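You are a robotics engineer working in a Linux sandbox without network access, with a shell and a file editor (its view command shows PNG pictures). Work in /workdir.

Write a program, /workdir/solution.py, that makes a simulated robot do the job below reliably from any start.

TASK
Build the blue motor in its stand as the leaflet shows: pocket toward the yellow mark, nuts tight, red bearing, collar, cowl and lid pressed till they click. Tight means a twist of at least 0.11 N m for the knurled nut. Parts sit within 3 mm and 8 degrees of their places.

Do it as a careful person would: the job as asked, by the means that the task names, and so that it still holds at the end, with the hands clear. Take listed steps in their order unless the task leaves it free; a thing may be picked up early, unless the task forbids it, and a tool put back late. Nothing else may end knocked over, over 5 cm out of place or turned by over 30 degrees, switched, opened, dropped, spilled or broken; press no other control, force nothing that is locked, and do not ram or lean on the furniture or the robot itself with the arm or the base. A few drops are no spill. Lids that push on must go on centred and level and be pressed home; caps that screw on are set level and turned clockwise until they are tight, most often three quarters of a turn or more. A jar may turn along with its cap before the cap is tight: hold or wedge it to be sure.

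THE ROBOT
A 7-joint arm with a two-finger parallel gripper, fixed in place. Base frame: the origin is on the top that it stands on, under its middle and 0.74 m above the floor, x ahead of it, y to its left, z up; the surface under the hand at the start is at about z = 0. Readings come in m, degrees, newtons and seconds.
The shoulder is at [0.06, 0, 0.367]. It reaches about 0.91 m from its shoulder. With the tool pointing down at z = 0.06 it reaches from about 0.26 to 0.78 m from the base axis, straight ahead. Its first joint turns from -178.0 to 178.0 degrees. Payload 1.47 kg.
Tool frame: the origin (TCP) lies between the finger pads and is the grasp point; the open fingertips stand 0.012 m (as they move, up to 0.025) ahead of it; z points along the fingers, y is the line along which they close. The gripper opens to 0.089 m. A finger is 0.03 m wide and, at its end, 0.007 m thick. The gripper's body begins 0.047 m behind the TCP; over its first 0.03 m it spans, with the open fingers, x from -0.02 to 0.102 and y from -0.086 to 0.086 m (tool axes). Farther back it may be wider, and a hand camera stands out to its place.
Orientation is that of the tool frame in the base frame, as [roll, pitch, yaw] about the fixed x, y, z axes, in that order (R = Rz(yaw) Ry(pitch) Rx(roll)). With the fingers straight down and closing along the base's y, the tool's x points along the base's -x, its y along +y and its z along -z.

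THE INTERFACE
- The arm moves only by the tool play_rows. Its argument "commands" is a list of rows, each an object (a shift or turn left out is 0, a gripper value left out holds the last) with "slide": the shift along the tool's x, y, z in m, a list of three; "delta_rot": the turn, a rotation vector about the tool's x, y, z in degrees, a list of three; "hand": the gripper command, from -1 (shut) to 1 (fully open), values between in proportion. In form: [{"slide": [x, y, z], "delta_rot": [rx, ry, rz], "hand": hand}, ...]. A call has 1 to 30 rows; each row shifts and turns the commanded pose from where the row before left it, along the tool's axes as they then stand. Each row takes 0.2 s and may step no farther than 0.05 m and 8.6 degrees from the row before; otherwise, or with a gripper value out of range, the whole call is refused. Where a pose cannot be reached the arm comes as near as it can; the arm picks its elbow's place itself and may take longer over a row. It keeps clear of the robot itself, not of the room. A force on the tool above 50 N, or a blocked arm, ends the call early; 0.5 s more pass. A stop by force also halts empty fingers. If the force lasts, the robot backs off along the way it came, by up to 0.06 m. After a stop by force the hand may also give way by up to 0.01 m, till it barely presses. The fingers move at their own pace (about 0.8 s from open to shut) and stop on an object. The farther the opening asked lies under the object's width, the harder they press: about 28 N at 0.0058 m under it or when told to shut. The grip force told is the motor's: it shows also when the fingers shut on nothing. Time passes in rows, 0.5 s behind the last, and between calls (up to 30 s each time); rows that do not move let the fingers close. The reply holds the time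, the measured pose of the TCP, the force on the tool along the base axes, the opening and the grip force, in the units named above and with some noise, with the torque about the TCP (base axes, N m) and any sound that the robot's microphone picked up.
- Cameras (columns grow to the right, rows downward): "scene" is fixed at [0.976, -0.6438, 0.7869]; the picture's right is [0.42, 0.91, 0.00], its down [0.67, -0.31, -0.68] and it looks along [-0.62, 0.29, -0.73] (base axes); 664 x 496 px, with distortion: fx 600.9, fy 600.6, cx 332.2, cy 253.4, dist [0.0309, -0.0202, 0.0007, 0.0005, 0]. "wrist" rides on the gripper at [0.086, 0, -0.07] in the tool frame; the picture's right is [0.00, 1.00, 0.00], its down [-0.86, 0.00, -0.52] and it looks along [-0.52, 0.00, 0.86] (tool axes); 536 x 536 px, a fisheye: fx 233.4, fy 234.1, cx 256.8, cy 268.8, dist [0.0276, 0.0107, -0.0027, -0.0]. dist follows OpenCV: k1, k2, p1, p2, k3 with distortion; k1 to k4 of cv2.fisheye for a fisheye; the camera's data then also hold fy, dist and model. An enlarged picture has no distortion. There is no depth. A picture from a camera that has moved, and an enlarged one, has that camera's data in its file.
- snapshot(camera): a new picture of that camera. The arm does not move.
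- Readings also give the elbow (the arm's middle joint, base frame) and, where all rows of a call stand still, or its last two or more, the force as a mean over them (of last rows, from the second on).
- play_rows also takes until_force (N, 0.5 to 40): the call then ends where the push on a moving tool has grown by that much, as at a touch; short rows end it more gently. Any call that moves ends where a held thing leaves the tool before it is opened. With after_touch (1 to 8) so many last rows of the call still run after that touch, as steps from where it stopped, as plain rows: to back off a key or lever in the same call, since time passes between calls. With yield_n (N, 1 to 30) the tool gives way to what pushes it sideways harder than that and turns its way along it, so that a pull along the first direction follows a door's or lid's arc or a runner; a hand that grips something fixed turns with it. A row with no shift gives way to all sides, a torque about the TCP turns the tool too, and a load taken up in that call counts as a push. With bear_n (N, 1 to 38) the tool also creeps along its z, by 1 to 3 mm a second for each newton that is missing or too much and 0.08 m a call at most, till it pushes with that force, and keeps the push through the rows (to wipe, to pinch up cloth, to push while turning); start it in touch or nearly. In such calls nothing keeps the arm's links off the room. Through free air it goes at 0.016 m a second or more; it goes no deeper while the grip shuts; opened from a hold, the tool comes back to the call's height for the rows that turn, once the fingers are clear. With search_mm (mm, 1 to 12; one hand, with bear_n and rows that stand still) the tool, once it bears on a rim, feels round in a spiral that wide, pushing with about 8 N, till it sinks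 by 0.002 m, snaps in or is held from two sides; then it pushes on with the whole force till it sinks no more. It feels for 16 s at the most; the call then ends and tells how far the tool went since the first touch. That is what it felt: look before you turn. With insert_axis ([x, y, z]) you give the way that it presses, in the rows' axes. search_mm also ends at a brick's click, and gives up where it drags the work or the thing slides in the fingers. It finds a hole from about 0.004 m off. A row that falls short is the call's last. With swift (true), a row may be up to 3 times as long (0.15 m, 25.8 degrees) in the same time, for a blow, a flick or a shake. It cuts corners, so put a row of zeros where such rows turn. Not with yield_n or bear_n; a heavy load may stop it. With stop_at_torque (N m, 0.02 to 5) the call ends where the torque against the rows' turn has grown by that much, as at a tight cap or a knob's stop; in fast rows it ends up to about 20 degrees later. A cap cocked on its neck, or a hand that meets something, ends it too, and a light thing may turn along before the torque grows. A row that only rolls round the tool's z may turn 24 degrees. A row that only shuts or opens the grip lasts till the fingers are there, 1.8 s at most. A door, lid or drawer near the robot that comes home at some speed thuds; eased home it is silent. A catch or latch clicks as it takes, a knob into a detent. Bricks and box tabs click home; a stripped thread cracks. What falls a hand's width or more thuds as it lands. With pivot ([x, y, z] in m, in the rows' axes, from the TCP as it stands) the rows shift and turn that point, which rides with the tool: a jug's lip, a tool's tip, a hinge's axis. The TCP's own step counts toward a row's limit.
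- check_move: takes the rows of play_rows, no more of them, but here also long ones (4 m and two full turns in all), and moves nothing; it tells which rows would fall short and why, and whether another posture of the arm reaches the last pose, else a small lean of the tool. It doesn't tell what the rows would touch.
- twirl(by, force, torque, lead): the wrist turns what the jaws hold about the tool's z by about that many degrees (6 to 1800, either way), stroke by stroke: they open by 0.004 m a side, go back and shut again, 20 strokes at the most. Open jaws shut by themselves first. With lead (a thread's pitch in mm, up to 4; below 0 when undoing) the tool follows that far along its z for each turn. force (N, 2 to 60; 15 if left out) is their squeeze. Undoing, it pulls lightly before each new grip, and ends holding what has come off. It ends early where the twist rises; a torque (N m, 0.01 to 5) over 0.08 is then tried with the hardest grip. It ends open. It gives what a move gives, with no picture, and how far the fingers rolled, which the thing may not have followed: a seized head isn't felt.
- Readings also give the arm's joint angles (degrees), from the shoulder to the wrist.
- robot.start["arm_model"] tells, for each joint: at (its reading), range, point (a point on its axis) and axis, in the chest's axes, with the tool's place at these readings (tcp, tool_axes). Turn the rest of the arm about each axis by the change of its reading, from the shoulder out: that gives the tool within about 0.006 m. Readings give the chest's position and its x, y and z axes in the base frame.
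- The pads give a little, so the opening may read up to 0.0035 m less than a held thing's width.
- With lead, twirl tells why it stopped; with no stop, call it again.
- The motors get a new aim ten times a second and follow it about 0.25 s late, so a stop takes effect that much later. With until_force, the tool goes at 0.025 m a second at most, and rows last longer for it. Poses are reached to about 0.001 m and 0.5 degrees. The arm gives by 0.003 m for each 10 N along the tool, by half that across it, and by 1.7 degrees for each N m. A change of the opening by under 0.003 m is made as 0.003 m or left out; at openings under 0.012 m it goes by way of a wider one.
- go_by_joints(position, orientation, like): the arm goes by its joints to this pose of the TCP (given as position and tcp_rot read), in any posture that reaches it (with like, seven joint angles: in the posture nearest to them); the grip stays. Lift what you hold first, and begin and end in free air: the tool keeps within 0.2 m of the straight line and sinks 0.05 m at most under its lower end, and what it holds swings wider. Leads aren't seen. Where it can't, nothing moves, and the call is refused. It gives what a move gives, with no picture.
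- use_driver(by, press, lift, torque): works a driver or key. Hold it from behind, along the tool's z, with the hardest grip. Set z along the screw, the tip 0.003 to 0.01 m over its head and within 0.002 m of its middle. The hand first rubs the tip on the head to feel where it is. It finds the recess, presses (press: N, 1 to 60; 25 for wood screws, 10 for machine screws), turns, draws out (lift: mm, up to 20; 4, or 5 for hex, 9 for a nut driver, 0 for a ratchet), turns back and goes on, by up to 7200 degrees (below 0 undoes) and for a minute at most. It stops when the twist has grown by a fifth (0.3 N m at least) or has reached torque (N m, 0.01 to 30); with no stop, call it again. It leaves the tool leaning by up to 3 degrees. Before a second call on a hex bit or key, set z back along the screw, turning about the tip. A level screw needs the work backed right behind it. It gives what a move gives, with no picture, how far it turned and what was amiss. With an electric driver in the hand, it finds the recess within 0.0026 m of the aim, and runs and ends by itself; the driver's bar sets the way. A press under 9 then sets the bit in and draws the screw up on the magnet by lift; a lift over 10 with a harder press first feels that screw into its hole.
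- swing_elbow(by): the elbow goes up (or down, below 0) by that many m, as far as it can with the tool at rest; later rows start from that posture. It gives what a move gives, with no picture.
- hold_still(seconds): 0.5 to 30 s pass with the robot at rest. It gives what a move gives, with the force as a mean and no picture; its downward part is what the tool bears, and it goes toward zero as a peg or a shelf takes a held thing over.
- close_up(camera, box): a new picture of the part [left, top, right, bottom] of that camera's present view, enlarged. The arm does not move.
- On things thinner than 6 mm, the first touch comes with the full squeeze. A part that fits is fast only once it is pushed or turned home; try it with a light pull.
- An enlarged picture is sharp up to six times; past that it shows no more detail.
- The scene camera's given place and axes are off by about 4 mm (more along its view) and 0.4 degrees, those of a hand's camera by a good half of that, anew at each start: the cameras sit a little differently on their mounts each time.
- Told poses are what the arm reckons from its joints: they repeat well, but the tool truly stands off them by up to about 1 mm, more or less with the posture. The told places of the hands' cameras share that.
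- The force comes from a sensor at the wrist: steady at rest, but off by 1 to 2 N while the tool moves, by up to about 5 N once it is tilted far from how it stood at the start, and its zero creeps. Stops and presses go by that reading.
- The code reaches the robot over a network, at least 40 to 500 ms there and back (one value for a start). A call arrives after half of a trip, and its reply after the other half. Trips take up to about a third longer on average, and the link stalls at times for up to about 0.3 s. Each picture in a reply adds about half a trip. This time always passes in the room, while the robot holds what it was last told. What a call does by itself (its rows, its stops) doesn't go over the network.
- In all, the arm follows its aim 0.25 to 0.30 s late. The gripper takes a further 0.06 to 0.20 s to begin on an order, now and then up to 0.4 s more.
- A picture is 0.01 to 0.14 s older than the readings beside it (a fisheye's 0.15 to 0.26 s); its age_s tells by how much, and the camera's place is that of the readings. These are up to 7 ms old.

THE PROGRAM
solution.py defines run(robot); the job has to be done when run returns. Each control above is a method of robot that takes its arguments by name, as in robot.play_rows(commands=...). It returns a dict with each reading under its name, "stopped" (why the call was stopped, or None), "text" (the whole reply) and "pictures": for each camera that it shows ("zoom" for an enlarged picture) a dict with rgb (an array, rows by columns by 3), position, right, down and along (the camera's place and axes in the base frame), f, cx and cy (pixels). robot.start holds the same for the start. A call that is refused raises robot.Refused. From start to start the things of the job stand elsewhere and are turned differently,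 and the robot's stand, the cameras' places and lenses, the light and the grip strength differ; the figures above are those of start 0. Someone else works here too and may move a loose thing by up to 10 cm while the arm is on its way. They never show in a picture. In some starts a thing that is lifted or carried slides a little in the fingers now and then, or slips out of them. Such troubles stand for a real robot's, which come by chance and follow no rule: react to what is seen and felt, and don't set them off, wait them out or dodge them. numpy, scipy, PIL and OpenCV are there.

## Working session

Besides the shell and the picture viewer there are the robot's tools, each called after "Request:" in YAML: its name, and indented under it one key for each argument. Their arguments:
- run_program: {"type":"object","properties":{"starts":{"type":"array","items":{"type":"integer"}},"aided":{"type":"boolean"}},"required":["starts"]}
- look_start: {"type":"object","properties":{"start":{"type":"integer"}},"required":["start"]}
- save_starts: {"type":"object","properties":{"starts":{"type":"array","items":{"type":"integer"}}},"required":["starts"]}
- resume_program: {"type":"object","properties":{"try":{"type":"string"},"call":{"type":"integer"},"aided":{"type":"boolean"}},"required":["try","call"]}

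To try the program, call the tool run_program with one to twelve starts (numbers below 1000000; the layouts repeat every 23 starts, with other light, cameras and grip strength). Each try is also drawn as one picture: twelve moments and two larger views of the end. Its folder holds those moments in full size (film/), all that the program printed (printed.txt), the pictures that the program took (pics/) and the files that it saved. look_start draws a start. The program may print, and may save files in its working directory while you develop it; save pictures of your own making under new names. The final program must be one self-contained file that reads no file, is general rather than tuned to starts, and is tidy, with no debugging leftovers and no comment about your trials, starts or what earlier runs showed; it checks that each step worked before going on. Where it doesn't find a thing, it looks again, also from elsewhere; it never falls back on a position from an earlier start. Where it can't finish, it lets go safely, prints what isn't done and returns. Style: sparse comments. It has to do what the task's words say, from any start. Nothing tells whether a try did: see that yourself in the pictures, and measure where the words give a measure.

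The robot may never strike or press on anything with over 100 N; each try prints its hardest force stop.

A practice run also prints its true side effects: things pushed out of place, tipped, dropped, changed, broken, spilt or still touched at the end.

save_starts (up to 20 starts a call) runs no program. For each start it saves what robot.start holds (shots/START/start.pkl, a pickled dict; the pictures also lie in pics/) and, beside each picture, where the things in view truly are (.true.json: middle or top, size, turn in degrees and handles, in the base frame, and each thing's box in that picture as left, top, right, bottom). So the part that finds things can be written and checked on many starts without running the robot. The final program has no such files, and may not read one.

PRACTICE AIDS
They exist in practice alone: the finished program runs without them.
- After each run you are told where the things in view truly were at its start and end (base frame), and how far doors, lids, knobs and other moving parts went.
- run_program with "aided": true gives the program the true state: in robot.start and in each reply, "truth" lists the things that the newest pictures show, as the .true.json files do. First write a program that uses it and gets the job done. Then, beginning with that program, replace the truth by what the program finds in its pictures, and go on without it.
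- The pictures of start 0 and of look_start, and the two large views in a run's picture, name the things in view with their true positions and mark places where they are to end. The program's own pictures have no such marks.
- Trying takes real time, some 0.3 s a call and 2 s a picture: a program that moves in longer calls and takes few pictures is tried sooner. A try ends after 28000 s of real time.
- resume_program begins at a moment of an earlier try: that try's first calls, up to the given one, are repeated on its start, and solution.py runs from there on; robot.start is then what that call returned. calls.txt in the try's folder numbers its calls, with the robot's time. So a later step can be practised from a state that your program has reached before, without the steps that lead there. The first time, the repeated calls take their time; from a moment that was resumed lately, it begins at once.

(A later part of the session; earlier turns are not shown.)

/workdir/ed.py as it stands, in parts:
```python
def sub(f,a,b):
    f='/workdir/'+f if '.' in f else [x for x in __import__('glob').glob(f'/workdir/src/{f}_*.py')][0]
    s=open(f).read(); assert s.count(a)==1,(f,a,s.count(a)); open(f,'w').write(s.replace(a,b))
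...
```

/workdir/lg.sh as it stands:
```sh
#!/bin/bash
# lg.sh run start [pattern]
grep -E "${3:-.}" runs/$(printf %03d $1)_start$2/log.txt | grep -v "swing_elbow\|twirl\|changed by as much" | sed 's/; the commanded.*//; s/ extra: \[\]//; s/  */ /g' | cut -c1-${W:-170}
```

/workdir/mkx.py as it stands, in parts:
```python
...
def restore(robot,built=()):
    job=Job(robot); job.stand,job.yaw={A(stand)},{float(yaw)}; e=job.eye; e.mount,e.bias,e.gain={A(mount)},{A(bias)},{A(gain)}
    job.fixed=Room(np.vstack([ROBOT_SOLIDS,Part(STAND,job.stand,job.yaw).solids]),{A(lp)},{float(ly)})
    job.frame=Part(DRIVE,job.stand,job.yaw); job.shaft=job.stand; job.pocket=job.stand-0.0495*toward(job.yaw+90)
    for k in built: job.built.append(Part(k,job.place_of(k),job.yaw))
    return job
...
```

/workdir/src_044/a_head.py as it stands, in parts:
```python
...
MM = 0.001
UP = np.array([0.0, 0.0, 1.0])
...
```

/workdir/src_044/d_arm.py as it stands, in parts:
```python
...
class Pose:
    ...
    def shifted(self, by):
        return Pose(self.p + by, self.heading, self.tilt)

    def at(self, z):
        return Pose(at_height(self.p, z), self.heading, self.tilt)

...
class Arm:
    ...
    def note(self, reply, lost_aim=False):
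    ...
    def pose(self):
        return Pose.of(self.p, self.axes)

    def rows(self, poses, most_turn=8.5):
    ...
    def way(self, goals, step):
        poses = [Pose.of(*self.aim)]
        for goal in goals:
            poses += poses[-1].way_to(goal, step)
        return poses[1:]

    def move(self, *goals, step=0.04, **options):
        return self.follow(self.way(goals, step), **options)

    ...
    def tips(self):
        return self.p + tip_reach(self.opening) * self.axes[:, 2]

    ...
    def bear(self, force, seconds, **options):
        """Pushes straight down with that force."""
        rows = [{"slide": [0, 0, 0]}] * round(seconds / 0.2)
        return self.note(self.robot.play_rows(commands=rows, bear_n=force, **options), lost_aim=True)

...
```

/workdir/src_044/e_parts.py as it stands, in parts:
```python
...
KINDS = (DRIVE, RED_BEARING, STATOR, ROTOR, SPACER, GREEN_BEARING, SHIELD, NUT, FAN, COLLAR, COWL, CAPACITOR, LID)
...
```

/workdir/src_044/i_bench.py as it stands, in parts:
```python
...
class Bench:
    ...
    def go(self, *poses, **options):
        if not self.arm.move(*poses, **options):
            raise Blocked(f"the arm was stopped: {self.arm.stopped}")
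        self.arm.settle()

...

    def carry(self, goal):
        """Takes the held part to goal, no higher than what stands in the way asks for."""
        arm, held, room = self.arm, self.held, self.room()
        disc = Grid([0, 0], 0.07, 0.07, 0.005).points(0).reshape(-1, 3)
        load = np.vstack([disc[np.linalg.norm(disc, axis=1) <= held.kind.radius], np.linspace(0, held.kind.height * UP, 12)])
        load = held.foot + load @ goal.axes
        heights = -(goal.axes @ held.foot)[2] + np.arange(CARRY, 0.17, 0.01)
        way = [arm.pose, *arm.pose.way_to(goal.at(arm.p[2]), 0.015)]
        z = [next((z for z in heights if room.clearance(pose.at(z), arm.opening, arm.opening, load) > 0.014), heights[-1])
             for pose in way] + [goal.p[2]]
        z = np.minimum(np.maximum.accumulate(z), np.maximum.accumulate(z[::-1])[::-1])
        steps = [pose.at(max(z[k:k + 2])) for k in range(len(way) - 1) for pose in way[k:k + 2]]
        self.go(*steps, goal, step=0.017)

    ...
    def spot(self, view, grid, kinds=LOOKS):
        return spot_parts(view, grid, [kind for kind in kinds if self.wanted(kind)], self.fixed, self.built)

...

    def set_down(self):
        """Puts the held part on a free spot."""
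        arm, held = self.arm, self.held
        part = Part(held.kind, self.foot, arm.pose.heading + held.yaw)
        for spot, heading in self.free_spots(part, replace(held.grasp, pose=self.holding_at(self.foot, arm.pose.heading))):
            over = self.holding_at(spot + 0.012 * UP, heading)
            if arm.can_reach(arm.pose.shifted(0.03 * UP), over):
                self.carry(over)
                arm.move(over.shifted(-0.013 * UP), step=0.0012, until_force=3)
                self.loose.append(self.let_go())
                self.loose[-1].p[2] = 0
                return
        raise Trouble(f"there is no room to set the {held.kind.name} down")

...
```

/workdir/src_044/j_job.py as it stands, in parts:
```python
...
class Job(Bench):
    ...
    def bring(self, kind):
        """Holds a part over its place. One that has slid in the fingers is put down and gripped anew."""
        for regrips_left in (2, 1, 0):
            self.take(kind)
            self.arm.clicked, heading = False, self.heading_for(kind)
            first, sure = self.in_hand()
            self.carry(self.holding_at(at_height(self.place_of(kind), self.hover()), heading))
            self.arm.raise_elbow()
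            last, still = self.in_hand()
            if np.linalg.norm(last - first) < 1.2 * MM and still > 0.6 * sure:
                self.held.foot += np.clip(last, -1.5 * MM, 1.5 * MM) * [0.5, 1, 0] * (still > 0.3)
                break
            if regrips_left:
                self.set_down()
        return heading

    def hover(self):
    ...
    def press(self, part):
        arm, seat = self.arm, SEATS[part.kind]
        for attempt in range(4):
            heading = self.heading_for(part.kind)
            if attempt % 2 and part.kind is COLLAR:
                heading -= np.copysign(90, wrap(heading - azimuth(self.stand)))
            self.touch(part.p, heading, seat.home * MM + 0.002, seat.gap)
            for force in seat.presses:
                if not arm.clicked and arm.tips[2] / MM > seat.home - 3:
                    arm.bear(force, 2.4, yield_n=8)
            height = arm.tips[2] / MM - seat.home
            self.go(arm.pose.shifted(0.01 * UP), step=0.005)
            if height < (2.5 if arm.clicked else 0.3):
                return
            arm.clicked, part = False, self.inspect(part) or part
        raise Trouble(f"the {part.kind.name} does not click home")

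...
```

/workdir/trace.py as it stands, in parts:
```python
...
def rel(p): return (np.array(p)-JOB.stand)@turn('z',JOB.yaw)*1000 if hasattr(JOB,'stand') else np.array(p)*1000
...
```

```bash
cd /workdir && W=220 ./lg.sh 44 210 | awk -F'[][]' '$2>200 && $2<330' | head -50; sed -n 240,268p runs/044_start210/calls.txt | cut -c1-250
```

```text
[203] lift stator [-195.6 0.3 0. ] cost 1.0 tilt 0 roll -59 w 62.1 [-0.6 -0. 54.9] 
[205] in hand stato d [-0.6 0.1 -0. ] q 0.64 [-195.9 0.4 0. ] w 62.1 TRUE [-189.2 15.5 25. ] z[0.0, 0.05] tilt0 yaw110.0
[209] in hand stato d [-0.6 0.2 -0. ] q 0.54 [ -0.4 -0.8 133.5] w 62.1 TRUE [ -1.1 -17. 159. ] z[0.133, 0.184] tilt1 yaw-48.0
[217] bear 8 yield_n foot [ 0.3 -1. 48.8] w 62.1 [-0.08, 1.16, 1.92]
[222] locate stator [-1. 0.4 49. ] yaw -2.9 q 0.91 TRUE [ -1.8 -16.3 74. ] z[0.049, 0.099] tilt0 yaw-48.0
[225] locate pocket [ -3.2 -48.6 49. ] yaw -0.0 q 0.99 
[233] locate pocket [ -1.6 -48.7 49. ] yaw -0.0 q 0.99 
[233] DONE stator t 351 shaft 
[238] measure rotor [120.8 181.7 0. ] 0.99 TRUE [121.3 181.6 64. ] z[0.0, 0.128] tilt0 yaw-163.0 extra: [('rotor', 0.31, [134.0, -67.0])]
[247] lift rotor [120.7 181.8 0. ] cost 0.0 tilt 0 roll 0 w 7.5 [ -0. -0. 112.8] 
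[249] in hand rotor d [-0.1 -0.3 0. ] q 0.54 [120.7 181.7 -0. ] w 7.5 TRUE [121.3 181.6 64. ] z[0.0, 0.128] tilt0 yaw-163.0
[253] in hand rotor d [ 6.8 1.1 -0. ] q 0.08 [ -0.8 -0.6 134.1] w 5.7 TRUE [ 6. -0.1 173. ] z[0.107, 0.239] tilt7 yaw-157.0
[258] set_down [-118.8 -16.8 0. ]
[263] measure MISS rotor [-118.8 -16.8 0. ] 0.00 TRUE [-172.9 -7.8 17. ] z[-0.006, 0.039] tilt90 yaw-145.0 extra: [('lid', 0.36, [-180.0, -8.0])]
[270] sweep [-118.8 -16.8 0. ]
[277] sweep [ 20. -120. 0.]
[284] sweep [-260. -120. 0.]
[292] sweep [ 20. 100. 0.]
[299] sweep [-260. 100. 0.]
[306] sweep [ 300. -120. 0.]
[313] sweep [300. 100. 0.]
[320] sweep [-120. 0. 0.]
[327] sweep [-380. -0. 0.]
240 359.2 s play_rows
241 360.1 s play_rows
242 361.5 s play_rows
243 362.7 s hold_still
244 362.9 s close_up
245 369.1 s play_rows
246 370.4 s play_rows
247 371.6 s hold_still
248 372.9 s hold_still
249 373.1 s close_up
250 380.2 s play_rows
251 383.4 s play_rows
252 384.6 s hold_still
253 384.8 s close_up
254 385.2 s check_move
255 390.9 s play_rows
256 392.4 s play_rows
257 393.6 s play_rows
258 395.5 s play_rows
259 397.3 s play_rows
260 398.5 s hold_still
261 398.7 s close_up
262 399.1 s close_up
263 399.9 s snapshot
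264 402.1 s play_rows
265 403.2 s hold_still
266 403.5 s close_up
267 403.8 s close_up
268 404.1 s close_up
```

```bash
cd /workdir && cat mkx.py; cat exp9.py | head -30; cat ed.py; cat mk.sh
```

```text
"""mkx.py RUN START exp.py : solution = src + trace + restored calibration + experiment(job)"""
import sys,pickle,subprocess,numpy as np
r,s,f=sys.argv[1:4]
stand,yaw,(mount,bias),gain,lp,ly=pickle.load(open(f'runs/{int(r):03d}_start{s}/cal.pkl','rb'))
A=lambda x:'np.array(%r)'%np.array(x).tolist()
open('v/_x.py','w').write(f'''
def restore(robot,built=()):
    job=Job(robot); job.stand,job.yaw={A(stand)},{float(yaw)}; e=job.eye; e.mount,e.bias,e.gain={A(mount)},{A(bias)},{A(gain)}
    job.fixed=Room(np.vstack([ROBOT_SOLIDS,Part(STAND,job.stand,job.yaw).solids]),{A(lp)},{float(ly)})
    job.frame=Part(DRIVE,job.stand,job.yaw); job.shaft=job.stand; job.pocket=job.stand-0.0495*toward(job.yaw+90)
    for k in built: job.built.append(Part(k,job.place_of(k),job.yaw))
    return job
'''+open(f).read()+'''
def run(robot):
    global PX
    PX=Proxy(robot)
    if 'wrist' not in robot.start.get('pictures',{}): PX.start=dict(robot.start,pictures=robot.snapshot(camera='wrist')['pictures']); PX.n+=1
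    try: experiment(PX)
    except Exception: traceback.print_exc(file=LOG); print(traceback.format_exc()[-600:])
''')
subprocess.run(['./mk.sh','trace.py','v/_x.py'])
def experiment(robot):
    job=restore(robot,KINDS[:4]); a=job.arm; job.fallen.add(NUT); job.built.append(Part(CAPACITOR,job.place_of(CAPACITOR)))
    job.survey()
    job.loose=[p for p in job.loose if p.kind is not NUT]; job.built+=[Part(NUT,job.stand)]*3
    job.take(NUT); job.in_hand(); job.set_down()
def sub(f,a,b):
    f='/workdir/'+f if '.' in f else [x for x in __import__('glob').glob(f'/workdir/src/{f}_*.py')][0]
    s=open(f).read(); assert s.count(a)==1,(f,a,s.count(a)); open(f,'w').write(s.replace(a,b))
def between(f,a,b,new):
    f='/workdir/'+f if '.' in f else [x for x in __import__('glob').glob(f'/workdir/src/{f}_*.py')][0]
    s=open(f).read(); assert s.count(a)==1,(f,a,s.count(a)); i=s.index(a); j=s.index(b,i) if b else len(s); open(f,'w').write(s[:i]+new+s[j:])
#!/bin/bash
cd /workdir
python3 - "$@" <<'P'
import glob,sys
s='\n\n'.join(open(f).read() for f in sorted(glob.glob('src/[a-y]_*.py')))
for f in sys.argv[1:]: s+=open(f).read()
open('solution.py','w').write(s); compile(s,'s','exec')
P
```

```bash
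cd /workdir && cat src/b_view.py src/c_edges.py src/g_grasp.py src/h_find.py
```

```text
BENCH_GREEN = np.array([101.0, 122.0, 109.0])


def colour_gain(rgb):
    """Gain that gives the bench top, the greenest large thing in a picture, its reference colour."""
    px = cv2.blur(rgb, (5, 5)).reshape(-1, 3).astype(float)
    px = px[px.min(1) > 20]
    greenness = np.log(px) @ [-1, 2, -1]
    r, g, b = (px * BENCH_GREEN / np.median(px[np.abs(greenness - np.percentile(greenness, 92)) < 0.1], axis=0)).T
    return BENCH_GREEN / np.median(px[(g > 1.07 * r) & (g > b) & (g > 40) & (g < 1.9 * r) & (g < 1.6 * b)], axis=0)


def balanced(rgb, gain):
    """The picture with its colour cast taken out; overexposed white stays white."""
    burnt = ramp(rgb.astype(np.float32), 215, 250)
    return np.minimum(rgb * (gain + burnt * (gain.max() - gain)), (rgb * gain).max(-1, keepdims=True)).astype(np.float32)


def camera_axes(picture):
    return np.array([picture[k] for k in ("right", "down", "along")], float).T


class View:
    """A picture with its camera. error holds the shift and the turn from the camera's told pose to its true one."""

    def __init__(self, picture, gain, error=np.zeros((2, 3))):
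        self.picture = picture
        self.rgb = balanced(picture["rgb"], gain)
        self.correct(error)

    def correct(self, error):
        self.origin = self.picture["position"] + error[0]
        self.axes = Rotation.from_rotvec(error[1]).as_matrix() @ camera_axes(self.picture)

    def project(self, points):
        return project(self.picture, (np.asarray(points) - self.origin) @ self.axes)

    def sample(self, uv):
        uv = np.clip(uv, -10, 1e4).astype(np.float32)
        return cv2.remap(self.rgb, uv[..., 0], uv[..., 1], cv2.INTER_LINEAR)

    def holds(self, uv, border=2):
        h, w = self.rgb.shape[:2]
        return (uv[..., 0] > border) & (uv[..., 0] < w - 1 - border) & (uv[..., 1] > border) & (uv[..., 1] < h - 1 - border)

    def plan(self, grid, z):
        """The picture as seen from straight above, true for things at height z."""
        return self.sample(self.project(grid.points(z)))


def project(lens, q):
    x, y, z = np.moveaxis(q, -1, 0)
    if lens.get("model") == "fisheye":
        r = np.hypot(x, y) + 1e-12
        t = np.arctan2(r, z)
        t = t * np.polyval([*lens["dist"][::-1], 1], t * t)
        x, y = x / r * t, y / r * t
    else:
        x, y = x / np.maximum(z, 1e-3), y / np.maximum(z, 1e-3)
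        if lens.get("model") == "radial":
            k1, k2, _, _, k3 = lens["dist"]
            grow = np.polyval([k3, k2, k1, 1], np.minimum(x * x + y * y, 1.0))
            x, y = x * grow, y * grow
    return np.stack([lens["f"] * x + lens["cx"], lens.get("fy", lens["f"]) * y + lens["cy"]], -1)


class Grid:
    """A level raster round a middle, turned by yaw."""

    def __init__(self, middle, half_x, half_y, cell, yaw=0.0):
        self.cell = cell
        x, y = np.meshgrid(*(np.arange(-round(h / cell), round(h / cell) + 1) * cell for h in (half_x, half_y)))
        self.xy = np.stack([x, y], -1) @ turn("z", yaw)[:2, :2].T + np.asarray(middle)[:2]

    def points(self, z):
        return np.dstack([self.xy, np.full(self.xy.shape[:2], z)])

    def ring_mean(self, image, inner, outer):
        n = int(outer / self.cell + 1)
        r = np.hypot(*np.mgrid[-n:n + 1, -n:n + 1]) * self.cell
        kernel = np.clip((outer - r) / self.cell + 0.5, 0, 1)
        if inner > 0:
            kernel *= np.clip((r - inner) / self.cell + 0.5, 0, 1)
        return cv2.filter2D(image.astype(np.float32), -1, np.float32(kernel / kernel.sum()))

    def peaks(self, score, floor, spacing, count=8):
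        score, found = score.copy(), []
        while len(found) < count and score.max() > floor:
            i = np.unravel_index(score.argmax(), score.shape)
            found.append((float(score[i]), self.xy[i].copy()))
            score[np.linalg.norm(self.xy - self.xy[i], axis=-1) < spacing] = -np.inf
        return found


def stitched(views, grid):
    """Views from one place as one picture that looks straight down; later ones cover earlier ones."""
    points = grid.points(0.0)
    rgb = np.zeros(points.shape, np.float32)
    for view in views:
        uv = view.project(points)
        rgb = np.where(view.holds(uv)[..., None], view.sample(uv), rgb)
    origin = views[0].origin
    right, down = (points[0, 1] - points[0, 0]) / grid.cell, (points[1, 0] - points[0, 0]) / grid.cell
    cx, cy = (origin - points[0, 0]) @ np.array([right, down]).T / grid.cell
    return View(dict(rgb=rgb, position=origin, right=right, down=down, along=-UP, f=origin[2] / grid.cell, cx=cx, cy=cy), np.ones(3))
# How the colour inside an edge differs from that outside; ANY takes each kind of change.
ANY = (0.0, 0.0, 0.0)
LIGHT, DARK = (0.58, 0.58, 0.58), (-0.58, -0.58, -0.58)
RED, GREEN, BLUE = (0.82, -0.41, -0.41), (-0.82, 0.41, -0.41), (-0.71, 0.0, 0.71)
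YELLOW, BRASS, WARM = (0.6, 0.45, -0.66), (0.75, 0.6, -0.2), (0.9, 0.3, -0.3)
NOT_GREEN = (1.6, -1.5, 0.0)


def less(tone):
    return tuple(-c for c in tone)


def circle(r, z, tone, x=0.0, y=0.0, count=60):
    """Edges are rows of place, outward direction and tone."""
    out = np.array([toward(a) for a in np.linspace(0, 360, count, endpoint=False)])
    return np.hstack([(r * out + [x, y, z]) * MM, out, np.tile(tone, (len(out), 1))])


def side(x, y0, y1, z, tone, turns=(0, 90, 180, 270)):
    y = np.linspace(y0, y1, int(abs(y1 - y0) / 2) + 2)
    return np.array([[*turn("z", a) @ [x * MM, v * MM, z * MM], *toward(a), *tone] for a in turns for v in y])


def corners(offset):
    return [(offset, offset), (-offset, offset), (-offset, -offset), (offset, -offset)]


def placed(edges, p, axes):
    return np.hstack([edges[:, :3] @ axes.T + p, edges[:, 3:6] @ axes.T, edges[:, 6:]])


def contrast(change, tone):
    signed = (change * tone).sum(-1)
    return np.where(np.any(tone != 0, -1), signed, np.linalg.norm(change, axis=-1))


def edge_strength(view, edges, gap=0.5 * MM):
    inner, outer = (view.project(edges[..., :3] + s * gap * edges[..., 3:6]) for s in (-1, 1))
    change = contrast(view.sample(inner) - view.sample(outer), edges[..., 6:])
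    return (np.tanh(change / 30) * view.holds(inner)).mean(-1)


def find_edges(view, edges, reach):
    """For each edge point: the picture's edge next to it, its normal per mm, and whether there is one."""
    p, out = edges[:, :3], edges[:, 3:6]
    uv = view.project(p)
    along = view.project(p + MM * np.cross(UP, out)) - uv
    along /= np.linalg.norm(along, axis=1, keepdims=True)
    normal = along[:, ::-1] * [1, -1]
    per_mm = ((view.project(p + MM * out) - uv) * normal).sum(1, keepdims=True)
    normal *= np.sign(per_mm)
    per_mm = np.abs(per_mm)
    half = max(2.5, reach / MM * np.median(per_mm))
    s = np.arange(-int(2 * half) - 6, int(2 * half) + 7) / 2
    lines = uv[:, None] + s[:, None] * normal[:, None]
    profile = sum(view.sample(lines + k * along[:, None]) for k in (-2, 0, 2)) / 3
    profile = cv2.GaussianBlur(profile, (7, 1), 1.5)
    change = contrast(profile[:, :-4] - profile[:, 4:], edges[:, None, 6:])
    s = s[2:-2]
    crest = (change[:, 1:-1] >= change[:, :-2]) & (change[:, 1:-1] > change[:, 2:]) & (np.abs(s[1:-1]) <= half)
    merit = crest * np.sqrt(np.maximum(change[:, 1:-1], 0)) * np.exp(-0.5 * (s[1:-1] / half) ** 2)
    i, rows = merit.argmax(1) + 1, np.arange(len(p))
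    a, b, c = change[rows, i - 1], change[rows, i], change[rows, i + 1]
    offset = s[i] + 0.25 * (a - c) / np.minimum(a - 2 * b + c, -1e-6)
    good = (merit.max(1) > 0) & (b > 5) & view.holds(uv, half + 3)
    return uv + offset[:, None] * normal, normal / per_mm, good


def fit_edges(scene, start, reaches=(1.5, 0.8, 0.5), prior=None):
    """Moves the numbers that scene() turns into (view, edges) pairs till the edges lie on the pictures'.

    Gives the numbers and the share of edge points that were found in place.
    """
    x = np.array(start, float)
    for reach in reaches:
        found = [find_edges(view, edges, reach * MM) for view, edges in scene(x)]

        def misses(x):
            return np.concatenate([(((view.project(edges[:, :3]) - uv) * normal).sum(1))[good]
                                   for (view, edges), (uv, normal, good) in zip(scene(x), found)])

        if len(misses(x)) < 8:
            return x, 0.0
        held = (lambda x: (x - start) * prior) if prior is not None else (lambda x: [])
        x = least_squares(lambda x: np.r_[misses(x), held(x)], x, loss="cauchy", f_scale=0.2 * reach,
                          x_scale="jac", max_nfev=15).x
    return x, float((np.abs(misses(x)) < 0.35).sum() / sum(len(good) for _, _, good in found))
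TRAVEL = 0.19
MAX_ROLL = 125
LEAFLET_SLOPE, LEAFLET_HALF = 1.54, 0.212


@cache
def hand_points(width, opening):
    """Points of the hand in the tool frame, with the room that the fingers sweep as they shut."""
    tip, inner, outer = tip_reach(width) / MM, width / 2 / MM, opening / 2 / MM
    boxes = [(-15.5, 15.5, inner, outer + 7, tip - 12, tip, 3.5), (-15.5, 15.5, inner, outer + 7, tip - 42, tip - 12, 7),
             (-8, 8, outer, outer + 13, tip - 40, tip - 9, 6), (-15, 15, outer, outer + 19, tip - 55, tip - 38, 8),
             (-10, 10, outer, outer + 33, -45, -30, 8), (-10, 10, 0, min(outer + 54, 89), -85, -42, 10),
             (-24, 34, 0, 54, -70, -45, 8), (-39, 39, 0, 54, -140, -70, 18), (-60, -33, 0, 19, -122, -83, 10),
             (34, 76, 0, 25, -80, -57, 12), (74, 114, 0, 18, -104, -66, 10)]
    half = np.vstack([np.stack(np.meshgrid(*(np.linspace(a, b, int((b - a) / step) + 2) for a, b in zip(box[::2], box[1::2]))),
                               -1).reshape(-1, 3) for *box, step in boxes])
    return np.vstack([half, half * [1, -1, 1]]) * MM


def wrist(pose):
    """The end of the tool's axis and the sixth joint, which sits beside it on the shoulder's side."""
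    z = pose.axes[:, 2]
    end = pose.p - 0.247 * z
    out = toward(azimuth(pose.p)) if apart(end, SHOULDER) < 0.4 else end - SHOULDER
    out = out - (out @ z) * z
    return end, end - 0.076 * out / np.linalg.norm(out)


def reachable(pose):
    joint = wrist(pose)[1]
    return abs(pose.roll) <= MAX_ROLL and np.linalg.norm(joint - SHOULDER) < 0.637 and apart(joint, SHOULDER) > 0.14 \
        and (joint - SHOULDER) @ toward(azimuth(pose.p)) > 0.1


def solid_distance(solids, points):
    reach = np.hypot(solids[:, 3], solids[:, 4]) + solids[:, 5] + 0.08
    low, high = solids[:, :2] - reach[:, None], solids[:, :2] + reach[:, None]
    s = solids[((high > points[:, :2].min(0)) & (low < points[:, :2].max(0))).all(1)]
    dx, dy = points[:, None, 0] - s[:, 0], points[:, None, 1] - s[:, 1]
    cos, sin = np.cos(np.radians(s[:, 2])), np.sin(np.radians(s[:, 2]))
    aside = np.hypot(np.maximum(np.abs(dx * cos + dy * sin) - s[:, 3], 0), np.maximum(np.abs(dy * cos - dx * sin) - s[:, 4], 0))
    return np.hypot(np.maximum(aside - s[:, 5], 0), np.maximum(points[:, None, 2] - s[:, 6], 0)).min(1, initial=0.08)


@dataclass
class Room:
    """What stands on the bench: upright solids, and the leaflet, which rises behind its foot."""
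    solids: np.ndarray
    leaflet: np.ndarray
    leaflet_yaw: float

    def plus(self, parts):
        return Room(np.vstack([self.solids, *(part.solids for part in parts)]), self.leaflet, self.leaflet_yaw)

    def distance(self, points):
        x, y, z = ((points - self.leaflet) @ turn("z", self.leaflet_yaw)).T
        leaflet = np.maximum((z - LEAFLET_SLOPE * y) / np.hypot(1, LEAFLET_SLOPE), np.abs(x) - LEAFLET_HALF - 0.005)
        return np.minimum(solid_distance(self.solids, points), leaflet)

    def ground(self, p):
        """The place under p on the bench top or the stand's plate."""
        return at_height(p, PLATE if self.distance(at_height(p, MM)[None])[0] <= 0 else 0.0)

    def clearance(self, pose, width, opening, load=np.zeros((0, 3))):
        hand = np.vstack([hand_points(width, opening), load]) @ pose.axes.T + pose.p
        if hand[:, 2].min() < 0:
            return 0.0
        end, joint = wrist(pose)
        links = np.vstack([np.linspace(pose.p - 0.16 * pose.axes[:, 2], end, 5), np.linspace(joint, 0.6 * joint + 0.4 * SHOULDER, 8)])
        links = links[links[:, 2] < 0.22]
        return min(self.distance(hand).min(), self.distance(links).min() - 0.055 if len(links) else 1.0)


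@dataclass
class Grasp:
    pose: Pose
    width: float
    opening: float
    cost: float


def grasp_pose(p, width, tips, heading, tilt, offset):
    """The pose that has the axis at p cross the pads offset from their middle, 4 mm behind their ends."""
    axes = Pose(p, heading, tilt).axes
    tip = tip_reach(width)
    crossing = axes @ [offset, 0, tip - 4 * MM]
    lowest = min((axes @ [x, 0, tip])[2] for x in (-15.5 * MM, 15.5 * MM))
    return Pose(at_height(p - crossing, p[2] + tips - lowest), heading, tilt)


def lying_choices(part, plain):
    """The fingers shut across a lying part. Plain is a slant from which a quarter turn of the hand stands it up."""
    kind, az = part.kind, azimuth(part.p)
    slants = [(0, 0, 60), (1.5, 0, 52), (3, 0, 45), (3, 180, -30)] if plain else \
        [(abs(tilt) / 10, spin, tilt) for spin in (0, 180) for tilt in (-30, -15, 0, 15, 30, 45, 60)]
    choices = []
    for (cost, spin, tilt), gap in product(slants, (0.013, 0.007)):
        heading, slant = part.yaw + spin, np.radians(tilt)
        room = max(MM, kind.height / 2 - kind.tips - 4 * MM * np.cos(slant))
        offset = -np.sign(tilt) * np.clip(15.5 * MM - room / max(abs(np.sin(slant)), 0.1), 0, 11 * MM)
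        choices.append((cost + abs(wrap(heading - az)) / 60 + (gap < 0.01), kind.tips, heading, tilt, offset, kind.width + gap))
    return sorted(choices)


def grasp_choices(part, plain):
    """Costs and figures of the ways to grip a part. A plain grasp is upright and centred, fit for assembly."""
    kind, az = part.kind, azimuth(part.p)
    if kind.upright:
        return lying_choices(part, plain)
    if kind.period and (plain or kind is not STATOR):
        headings = [part.yaw + kind.across + k * kind.period for k in range(int(360 / kind.period))]
    else:
        headings = [az + k for k in range(-120, 121, 10)]
    holds = [(0, kind.tips, heading, kind.width) for heading in headings]
    leans = [(0, 0.0)]
    if not plain:
        low = kind.height < 0.02
        if kind is SHIELD:
            holds += [(abs(skew) / 4, kind.tips, heading + skew, kind.width + abs(skew) * 0.75 * MM)
                      for heading in headings for skew in (-20, -10, 10, 20)]
        elif low:
            holds = [(cost, tips, heading, kind.width) for cost, tips in ((0, MM), (2, kind.height - 5 * MM)) for heading in headings]
        if low and kind.width < 0.035:
            leans += [(0, offset * MM) for offset in (-12, -9, -5, 5, 9, 12)]
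        leans += [(tilt, -np.sign(tilt) * min(abs(tilt) / 2, 11 if low else 5) * MM)
                  for tilt in (-30, -22, -15, -8, 10, 20, 30, 38, 45, 52, 60)]
    return sorted((cost + abs(wrap(heading - az)) / 60 + abs(tilt) / 10 + abs(offset) / 0.004 + (gap < 0.01),
                   tips, heading, tilt, offset, min(span + gap, JAW_SPAN))
                  for cost, tips, heading, span in holds for tilt, offset in leans for gap in (0.013, 0.007)
                  if not (tilt and cost == 2))


def plan_grasp(part, room, plain, suits=lambda heading: True, margin=1.5 * MM):
    """The cheapest grasp, or None. Tight room costs more, and so does a grasp like one that has missed."""
    best, width = Grasp(None, 0, 0, np.inf), part.kind.width
    for cost, tips, heading, tilt, offset, opening in grasp_choices(part, plain):
        if cost > best.cost:
            break
        pose = grasp_pose(part.p, width, tips, heading, tilt, offset)
        if suits(heading) and reachable(pose) and reachable(pose.shifted(0.16 * UP)):
            clearance = room.clearance(pose, width, opening)
            cost += max(0.0, 8 * MM - clearance) / MM
            cost += sum(price for miss, price in part.misses if abs(wrap(miss.heading - heading)) < 15 and abs(miss.tilt - tilt) < 5)
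            if clearance >= margin and cost < min(best.cost, 50):
                best = Grasp(pose, width, opening, cost)
    return best if best.pose else None
# What each part looks like from above: colour, height, inner and outer radius (mm), and whether the colour is there.
LOOKS = {
    DRIVE: [("white", 12, 16, 25, 1), ("white", 9, 28, 31, 1), ("white", 4, 0, 6, 0), ("white", 9, 48, 54, 0)],
    RED_BEARING: [("red", 8, 7.8, 10, 1), ("red", 8, 0, 5, 0), ("red", 8, 12.5, 16, 0)],
    STATOR: [("orange", 44, 20, 24, 1), ("blue", 50, 28.5, 31, 1), ("orange", 44, 0, 12, 0)],
    ROTOR: [("white", 78, 5, 14, 1), ("white", 78, 17, 21, 0), ("bench", 50, 0, 15, 0)],
    SPACER: [("brass", 7, 5, 6.8, 1), ("brass", 7, 0, 2.5, 0), ("brass", 7, 3, 3.8, 0), ("brass", 7, 9, 12, 0)],
    GREEN_BEARING: [("green", 7, 6.8, 8.1, 1), ("green", 7, 0, 4, 0), ("green", 7, 10, 14, 0), ("white", 7, 9.4, 10.4, 1)],
    SHIELD: [("white", 13, 7, 31, 1), ("white", 17, 0, 4, 0), ("white", 17, 5.5, 7, 1), ("white", 11, 48, 54, 0)],
    NUT: [("brass", 14, 4.5, 6.8, 1), ("brass", 14, 3.3, 4.2, 1), ("brass", 14, 0, 2, 0), ("brass", 14, 9, 12, 0)],
    FAN: [("white", 8, 5, 15, 1), ("white", 2, 17, 21, 1), ("white", 12, 0, 2.5, 0), ("white", 2, 26, 30, 0)],
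    COLLAR: [("amber", 8, 4.2, 6.8, 1), ("brass", 8, 0, 2, 0), ("orange", 8, 10, 13, 0)],
    COWL: [("blue", 36, 0, 6, 1), ("blue", 36, 24.5, 27, 1), ("blue", 4, 25, 28, 1), ("blue", 20, 42, 48, 0)],
    CAPACITOR: [("brass", 44, 0, 2.5, 1), ("brass", 44, 3, 9.5, 1), ("yellow", 41, 9, 10.5, 1), ("bench", 4, 8, 12, 0),
                ("yellow", 24, 30, 36, 0)],
    LID: [("grey", 18, 0, 12.5, 1), ("grey", 18, 18, 22, 0)],
    LYING_ROTOR: [("bench", 16, 0, 15, 0), ("bench", 16, 25, 32, 1), ("blue", 16, 0, 15, 0), ("wood", 16, 0, 15, 0)],
    LYING_NUT: [("golden", 8, 0, 2.5, 1), ("golden", 8, 2.5, 6, 1), ("golden", 8, 13, 16, 0)],
    LYING_CAPACITOR: [("golden", 12, 0, 9, 1), ("bench", 12, 0, 9, 0), ("golden", 12, 27, 32, 0)],
    REST: [("wood", 48, 10, 28, 1), ("bench", 8, 0, 38, 0), ("wood", 8, 60, 68, 0)],
}


def colours(rgb):
    """How much each pixel is of each colour. Glare bleaches brass and shifts orange toward yellow."""
    hue, saturation, value = np.moveaxis(cv2.cvtColor(rgb, cv2.COLOR_RGB2HSV), -1, 0)

    def tint(middle, spread):
        return ramp(np.abs(wrap(hue - middle)), spread + 5, spread)

    reddish = ramp(hue + 20 * np.minimum(saturation, 0.65), 53, 50) * tint(30, 16)
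    bench = tint(144, 35) * ramp(saturation, 0.06, 0.11) * ramp(saturation, 0.42, 0.34)
    yellow = tint(52, 18) * ramp(value, 130, 160) * (1 - 0.55 * reddish)
    orange = reddish * ramp(saturation, 0.2, 0.3) * ramp(value, 70, 110)
    white = ramp(saturation, 0.22, 0.14) * ramp(value, 135, 160) * (1 - bench)
    return {"red": tint(0, 12) * ramp(saturation, 0.15, 0.3),
            "orange": orange,
            "amber": np.maximum(orange, 0.35 * yellow * ramp(saturation, 0.2, 0.3)),
            "golden": np.maximum(tint(48, 16) * ramp(saturation, 0.2, 0.3), 0.7 * white),
            "brass": np.maximum(yellow, white),
            "yellow": yellow * ramp(saturation, 0.1, 0.2),
            "wood": tint(33, 10) * ramp(saturation, 0.2, 0.3) * ramp(value, 70, 100),
            "green": tint(142, 14) * ramp(saturation, 0.2, 0.3) * ramp(value, 125, 150),
            "blue": tint(214, 12) * ramp(saturation, 0.22, 0.34),
            "grey": ramp(saturation, 0.12, 0.07) * ramp(value, 175, 155) * ramp(value, 45, 60),
            "white": white, "bench": bench}


def likeness(view, grid, kinds):
    """For each kind, how well its look fits at each cell of the grid."""
    shares = colours(view.rgb)
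    pixels = cache(lambda z: np.clip(view.project(grid.points(z * MM)), -9, 1e4).astype(np.float32))
    plan = cache(lambda colour, z: cv2.remap(shares[colour].astype(np.float32), pixels(z), None, cv2.INTER_LINEAR))
    scores = {}
    for kind in kinds:
        scores[kind] = view.holds(pixels(LOOKS[kind][0][1]), 8).astype(np.float32)
        for colour, z, inner, outer, there in LOOKS[kind]:
            share = grid.ring_mean(plan(colour, z), inner * MM, outer * MM)
            scores[kind] *= share if there else 1 - share
    return scores


def sight(view, kind, p):
    """The part of this kind that fits best near p; sure is the quality of the fit."""
    if kind.upright:
        rough = best_place(view, Part(kind, p), 0.006, 1.5 * MM, np.arange(0, 360, 5))
        turned = (best_place(view, replace(rough, yaw=rough.yaw + a), 3 * MM, 0.75 * MM, range(-4, 5)) for a in range(0, 360, 90))
        return max((fit_place([view], part) for part in turned), key=lambda part: part.sure)
    turns = np.arange(0, 360 if kind is STATOR else 90, 3)
    rough = best_place(view, Part(kind, p), 0.003 + 0.1 * (kind.radius + kind.height), 1.5 * MM, turns[::3])
    return fit_place([view], best_place(view, rough, 1.5 * MM, 0.75 * MM, turns - turns[-1] / 2))


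def in_line(view, part, room):
    """Whether the line of sight to a part meets something in the room, before or behind it."""
    ray = part.p + LOOKS[part.kind][0][1] * MM * UP - view.origin
    line = view.origin + ray * (part.p[2] + np.arange(1, 150, 2)[:, None] * MM - view.origin[2]) / ray[2]
    return room.distance(line).min() <= 0


def spot_parts(view, grid, kinds, fixed, built):
    """The parts that stand in this view. A weak match in line with a better one, or with the motor, doesn't count."""
    found = []
    for kind, score in likeness(view, grid, kinds).items():
        for like, xy in grid.peaks(score, 0.12, max(0.012, 0.7 * kind.radius), 10 if kind is NUT or kind.upright else 4):
            if fixed.distance(fixed.ground(xy)[None] + MM * UP)[0] > 0:
                found.append(sight(view, kind, fixed.ground(xy)))
                found[-1].sure *= np.sqrt(like)
    kept = []
    for part in sorted(found, key=lambda part: -part.sure):
        room = fixed.plus(built + kept)
        foot = part.p + MM * UP + circle(0.3 * part.kind.width / MM, 0, ANY, count=8)[:, :3]
        if part.sure > 0.3 and room.distance(foot).min() > 0 and (part.sure > 0.5 or not in_line(view, part, room)):
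            kept.append(part)
    return kept


def find_leaflet(view, stand, yaw):
    """The middle of the leaflet's foot, its turn, and how much of the foot shows."""
    def foot(yaw):
        grid = Grid(middle, 0.32, 0.07, 2 * MM, yaw)
        shares = colours(view.plan(grid, 0.0))
        step = np.roll(shares["white"], -1, 0) * np.roll(shares["bench"], 2, 0) * np.roll(shares["bench"], 5, 0)
        score = cv2.blur(np.float32(step), (round(2 * LEAFLET_HALF / grid.cell), 1), borderType=cv2.BORDER_CONSTANT)
        return *grid.peaks(score, -1, 0.1, 1)[0], yaw

    middle = stand + 0.23 * toward(yaw + 90)
    share, xy, yaw = max((foot(a) for a in yaw + np.arange(-14, 14.1, 0.5)), key=lambda fit: fit[0])
    return at_height(xy, 0), yaw, share
```

```bash
cd /workdir && cat > exp10.py <<'E'
def experiment(robot):
    job=restore(robot,KINDS[:2]); a=job.arm
    def show(tag):
        r=a.reply; print(tag,rel(a.tips),np.round(r['tcp_rot'],1),r['ft_force'],r.get('moment'),r['stopped'])
    show('start')
    print(a.rows(a.way([a.pose.shifted(0.01*UP)],0.005)))
    for k in range(8):
        a.note(robot.play_rows(commands=[{'slide':[0,0,-0.002]},{'slide':[0,0,0]}])); show('up')
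E
python3 mkx.py 44 207 exp10.py
```

```text
(no output)
```

Request:
resume_program:
  try: "044_start207"
  call: 156

```text
start 207: the program ran to its end; ended at 234 s after 9 calls; force stops 0; side effects: none; picture: runs/045_start207/film.png
truly, at the start (base frame, m): drive end shield middle [0.232, -0.139, 0.04], turned 130.0 degrees; blue motor stator middle [0.117, -0.186, 0.025], turned -27.0 degrees; cage rotor middle [0.388, -0.349, 0.064], turned -56.0 degrees; bearing spacer middle [0.622, -0.367, 0.004], turned -162.0 degrees; green sealed bearing middle [0.708, -0.28, 0.004], turned 99.0 degrees; fan end shield middle [0.7, -0.354, 0.009], turned -89.0 degrees; cooling fan middle [0.468, -0.056, 0.006], turned -32.0 degrees; little yellow capacitor middle [0.503, -0.25, 0.022], turned 134.0 degrees; red sealed bearing middle [0.46, -0.371, 0.004], turned -106.0 degrees; knurled nut middle [0.487, -0.313, 0.007], turned -172.0 degrees; knurled nut middle [0.277, -0.411, 0.007], turned 16.0 degrees; knurled nut middle [0.532, -0.424, 0.007], turned -74.0 degrees; knurled nut middle [0.141, -0.415, 0.007], turned -118.0 degrees; fan collar middle [0.323, -0.165, 0.004], turned 43.0 degrees; blue fan cowl middle [0.571, -0.299, 0.018], turned -66.0 degrees; pocket lid middle [0.285, -0.31, 0.009], turned 15.0 degrees
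truly, at the end (base frame, m): drive end shield middle [0.4, -0.225, 0.08], turned 90.0 degrees; blue motor stator middle [0.117, -0.186, 0.025], turned -27.0 degrees; cage rotor middle [0.388, -0.349, 0.064], turned -56.0 degrees; bearing spacer middle [0.622, -0.367, 0.004], turned -162.0 degrees; green sealed bearing middle [0.708, -0.28, 0.004], turned 99.0 degrees; fan end shield middle [0.7, -0.354, 0.009], turned -89.0 degrees; cooling fan middle [0.468, -0.056, 0.006], turned -32.0 degrees; little yellow capacitor middle [0.503, -0.25, 0.022], turned 134.0 degrees; red sealed bearing middle [0.4, -0.225, 0.048], turned -63.0 degrees; knurled nut middle [0.487, -0.313, 0.007], turned -172.0 degrees; knurled nut middle [0.277, -0.411, 0.007], turned 16.0 degrees; knurled nut middle [0.532, -0.424, 0.007], turned -74.0 degrees; knurled nut middle [0.141, -0.415, 0.007], turned -118.0 degrees; fan collar middle [0.326, -0.105, 0.004], turned 54.0 degrees; blue fan cowl middle [0.571, -0.299, 0.018], turned -66.0 degrees; pocket lid middle [0.285, -0.31, 0.009], turned 15.0 degrees
start [ 0.6 -0.3 52.3] [179.9  -0.1  -0.1] [-6.8, 4.0, 25.8] [0.09, 0.21, 0.0] None
[{'slide': [5.817761219661018e-06, 5.817752358706256e-06, -0.0033333231794296443], 'delta_rot': [0.09999969538227167, 9.204136436685802e-18, 0.000174532836593598]}, {'slide': [5.817770080602356e-06, 0.0, -0.003333328256362168], 'delta_rot': [0.0, 0.0, 0.0]}, {'slide': [5.817770080602331e-06, 0.0, -0.003333328256362154], 'delta_rot': [0.0, 0.0, 0.0]}]
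up [ 0.6 -0.3 52.3] [179.9  -0.1  -0.1] [-4.1, 2.4, 18.6] [0.04, 0.17, 0.0] None
up [ 0.6 -0.3 52.3] [179.9  -0.1  -0.1] [-3.4, 1.7, 16.0] [0.04, 0.13, 0.0] None
up [ 0.6 -0.3 52.3] [179.9  -0.1  -0.1] [-1.6, 0.5, 11.1] [0.01, 0.08, 0.01] None
up [ 0.6 -0.3 52.3] [179.8  -0.2  -0.1] [0.2, -0.5, 5.8] [-0.04, 0.04, 0.0] None
up [-0.9  0.6 52.1] [-179.9    0.     0. ] [0.6, 0.5, 0.2] [-0.02, 0.02, 0.0] None
up [-1.1  0.4 53.1] [-180.     0.    -0.1] [0.1, 0.5, -0.5] [-0.08, 0.02, -0.01] None
up [-0.8  0.4 55.6] [-180.     0.    -0.1] [0.0, 0.2, -0.3] [-0.03, 0.0, -0.01] None
up [-1.2  0.2 57.5] [-180.     0.    -0.1] [-0.3, 0.3, -0.7] [-0.05, -0.04, -0.01] None
```

```bash
cd /workdir && cat > exp10.py <<'E'
def experiment(robot):
    job=restore(robot,KINDS[:2]); a=job.arm
    def show(tag):
        r=a.reply; print(tag,rel(a.tips),np.round(r['tcp_rot'],1),r['ft_force'],r.get('moment'),r['stopped'],r['joint angles'])
    show('start')
    a.move(a.pose.shifted(0.01*UP),step=0.005); show('up')
    print(a.reply['text'][-400:])
E
python3 mkx.py 44 207 exp10.py; ls runs/044_start207 | head -20; grep -n "" runs/044_start207/calls.txt | head -5
```

```text
cal.pkl
calls.txt
film
film.png
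log.txt
pics
printed.txt
solution.py
1:1 1.8 s play_rows
2:2 5.4 s go_by_joints
3:3 6.5 s play_rows
4:4 7.7 s hold_still
5:5 7.9 s snapshot
```

Request:
resume_program:
  try: "044_start207"
  call: 156

```text
start 207: the program ran to its end; ended at 227 s after 2 calls; force stops 0; side effects: motor bearing big is still touched; picture: runs/046_start207/film.png
truly, at the start (base frame, m): drive end shield middle [0.232, -0.139, 0.04], turned 130.0 degrees; blue motor stator middle [0.117, -0.186, 0.025], turned -27.0 degrees; cage rotor middle [0.388, -0.349, 0.064], turned -56.0 degrees; bearing spacer middle [0.622, -0.367, 0.004], turned -162.0 degrees; green sealed bearing middle [0.708, -0.28, 0.004], turned 99.0 degrees; fan end shield middle [0.7, -0.354, 0.009], turned -89.0 degrees; cooling fan middle [0.468, -0.056, 0.006], turned -32.0 degrees; little yellow capacitor middle [0.503, -0.25, 0.022], turned 134.0 degrees; red sealed bearing middle [0.46, -0.371, 0.004], turned -106.0 degrees; knurled nut middle [0.487, -0.313, 0.007], turned -172.0 degrees; knurled nut middle [0.277, -0.411, 0.007], turned 16.0 degrees; knurled nut middle [0.532, -0.424, 0.007], turned -74.0 degrees; knurled nut middle [0.141, -0.415, 0.007], turned -118.0 degrees; fan collar middle [0.323, -0.165, 0.004], turned 43.0 degrees; blue fan cowl middle [0.571, -0.299, 0.018], turned -66.0 degrees; pocket lid middle [0.285, -0.31, 0.009], turned 15.0 degrees
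truly, at the end (base frame, m): drive end shield middle [0.4, -0.225, 0.08], turned 90.0 degrees; blue motor stator middle [0.117, -0.186, 0.025], turned -27.0 degrees; cage rotor middle [0.388, -0.349, 0.064], turned -56.0 degrees; bearing spacer middle [0.622, -0.367, 0.004], turned -162.0 degrees; green sealed bearing middle [0.708, -0.28, 0.004], turned 99.0 degrees; fan end shield middle [0.7, -0.354, 0.009], turned -89.0 degrees; cooling fan middle [0.468, -0.056, 0.006], turned -32.0 degrees; little yellow capacitor middle [0.503, -0.25, 0.022], turned 134.0 degrees; red sealed bearing middle [0.4, -0.225, 0.048], turned -63.0 degrees; knurled nut middle [0.487, -0.313, 0.007], turned -172.0 degrees; knurled nut middle [0.277, -0.411, 0.007], turned 16.0 degrees; knurled nut middle [0.532, -0.424, 0.007], turned -74.0 degrees; knurled nut middle [0.141, -0.415, 0.007], turned -118.0 degrees; fan collar middle [0.326, -0.105, 0.004], turned 54.0 degrees; blue fan cowl middle [0.571, -0.299, 0.018], turned -66.0 degrees; pocket lid middle [0.285, -0.31, 0.009], turned 15.0 degrees
start [ 0.6 -0.3 52.3] [179.9  -0.1  -0.1] [-6.8, 4.0, 25.8] [0.09, 0.21, 0.0] None [-36.3, 20.3, 2.4, 141.4, -2.8, 18.2, -31.4]
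up [-0.7  0.5 52.1] [-180.    -0.1    0. ] [0.7, 0.7, 2.5] [-0.04, 0.0, -0.01] None [-36.4, 20.1, 2.5, 141.7, -2.7, 18.2, -31.5]
tion: [0.3992, -0.2246, 0.0764]
tcp_rot: [-180.0, -0.1, 0.0]
ft_force: [0.7, 0.7, 2.5]
moment: [-0.04, 0.0, -0.01]
grip_width: 0.0
grip_force: 22.0
joint angles: [-36.4, 20.1, 2.5, 141.7, -2.7, 18.2, -31.5]
elbow: [0.182, -0.087, 0.6242]
joints allow a turn about the tool's z of: [250.0, -190.0]
chest position: [-0.0, -0.0002, 0.3671]
chest axes: [[1.0, 0.0, 0.0], [0.0, 1.0, 0.0], [0.0, 0.0, 1.0]]
```

```bash
cd /workdir && python3 - <<'E'
from ed import *
sub('j','''            height = arm.tips[2] / MM - seat.home
            self.go(''','''            height = arm.tips[2] / MM - seat.home
            arm.bear(3, 1.6, yield_n=3)
            self.go(''')
sub('j','''            if regrips_left:
                self.set_down()
''','''            if regrips_left:
                self.fallen.add(kind)
                self.set_down(sag=0.035)
''')
sub('i','''    def carry(self, goal):
        """Takes the held part to goal, no higher than what stands in the way asks for."""''','''    def carry(self, goal, sag=0.0):
        """Takes the held part to goal, no higher than what stands in the way asks for."""''')
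sub('i','''        steps = [pose.at(max(z[k:k + 2])) for k in range(len(way) - 1) for pose in way[k:k + 2]]
        self.go(*steps, goal, step=0.017)''','''        steps = [pose.at(max(z[k:k + 2]) + sag) for k in range(len(way) - 1) for pose in way[k:k + 2]]
        self.go(*steps, goal.shifted(sag * UP), step=0.017)''')
sub('i','''    def set_down(self):
        """Puts the held part on a free spot."""''','''    def set_down(self, sag=0.0):
        """Puts the held part, which may hang lower than is known by sag, on a free spot."""''')
sub('i','''                self.carry(over)
''','''                self.carry(over, sag)
''')
E
awk 'length>120 {print FILENAME": "FNR": "length}' src/*.py | wc -l; python3 -m pyflakes --version; python3 -m black --version; python3 -m ruff --version
```

```text
43
python3.13: No module named pyflakes
python3.13: No module named black
python3.13: No module named ruff
```

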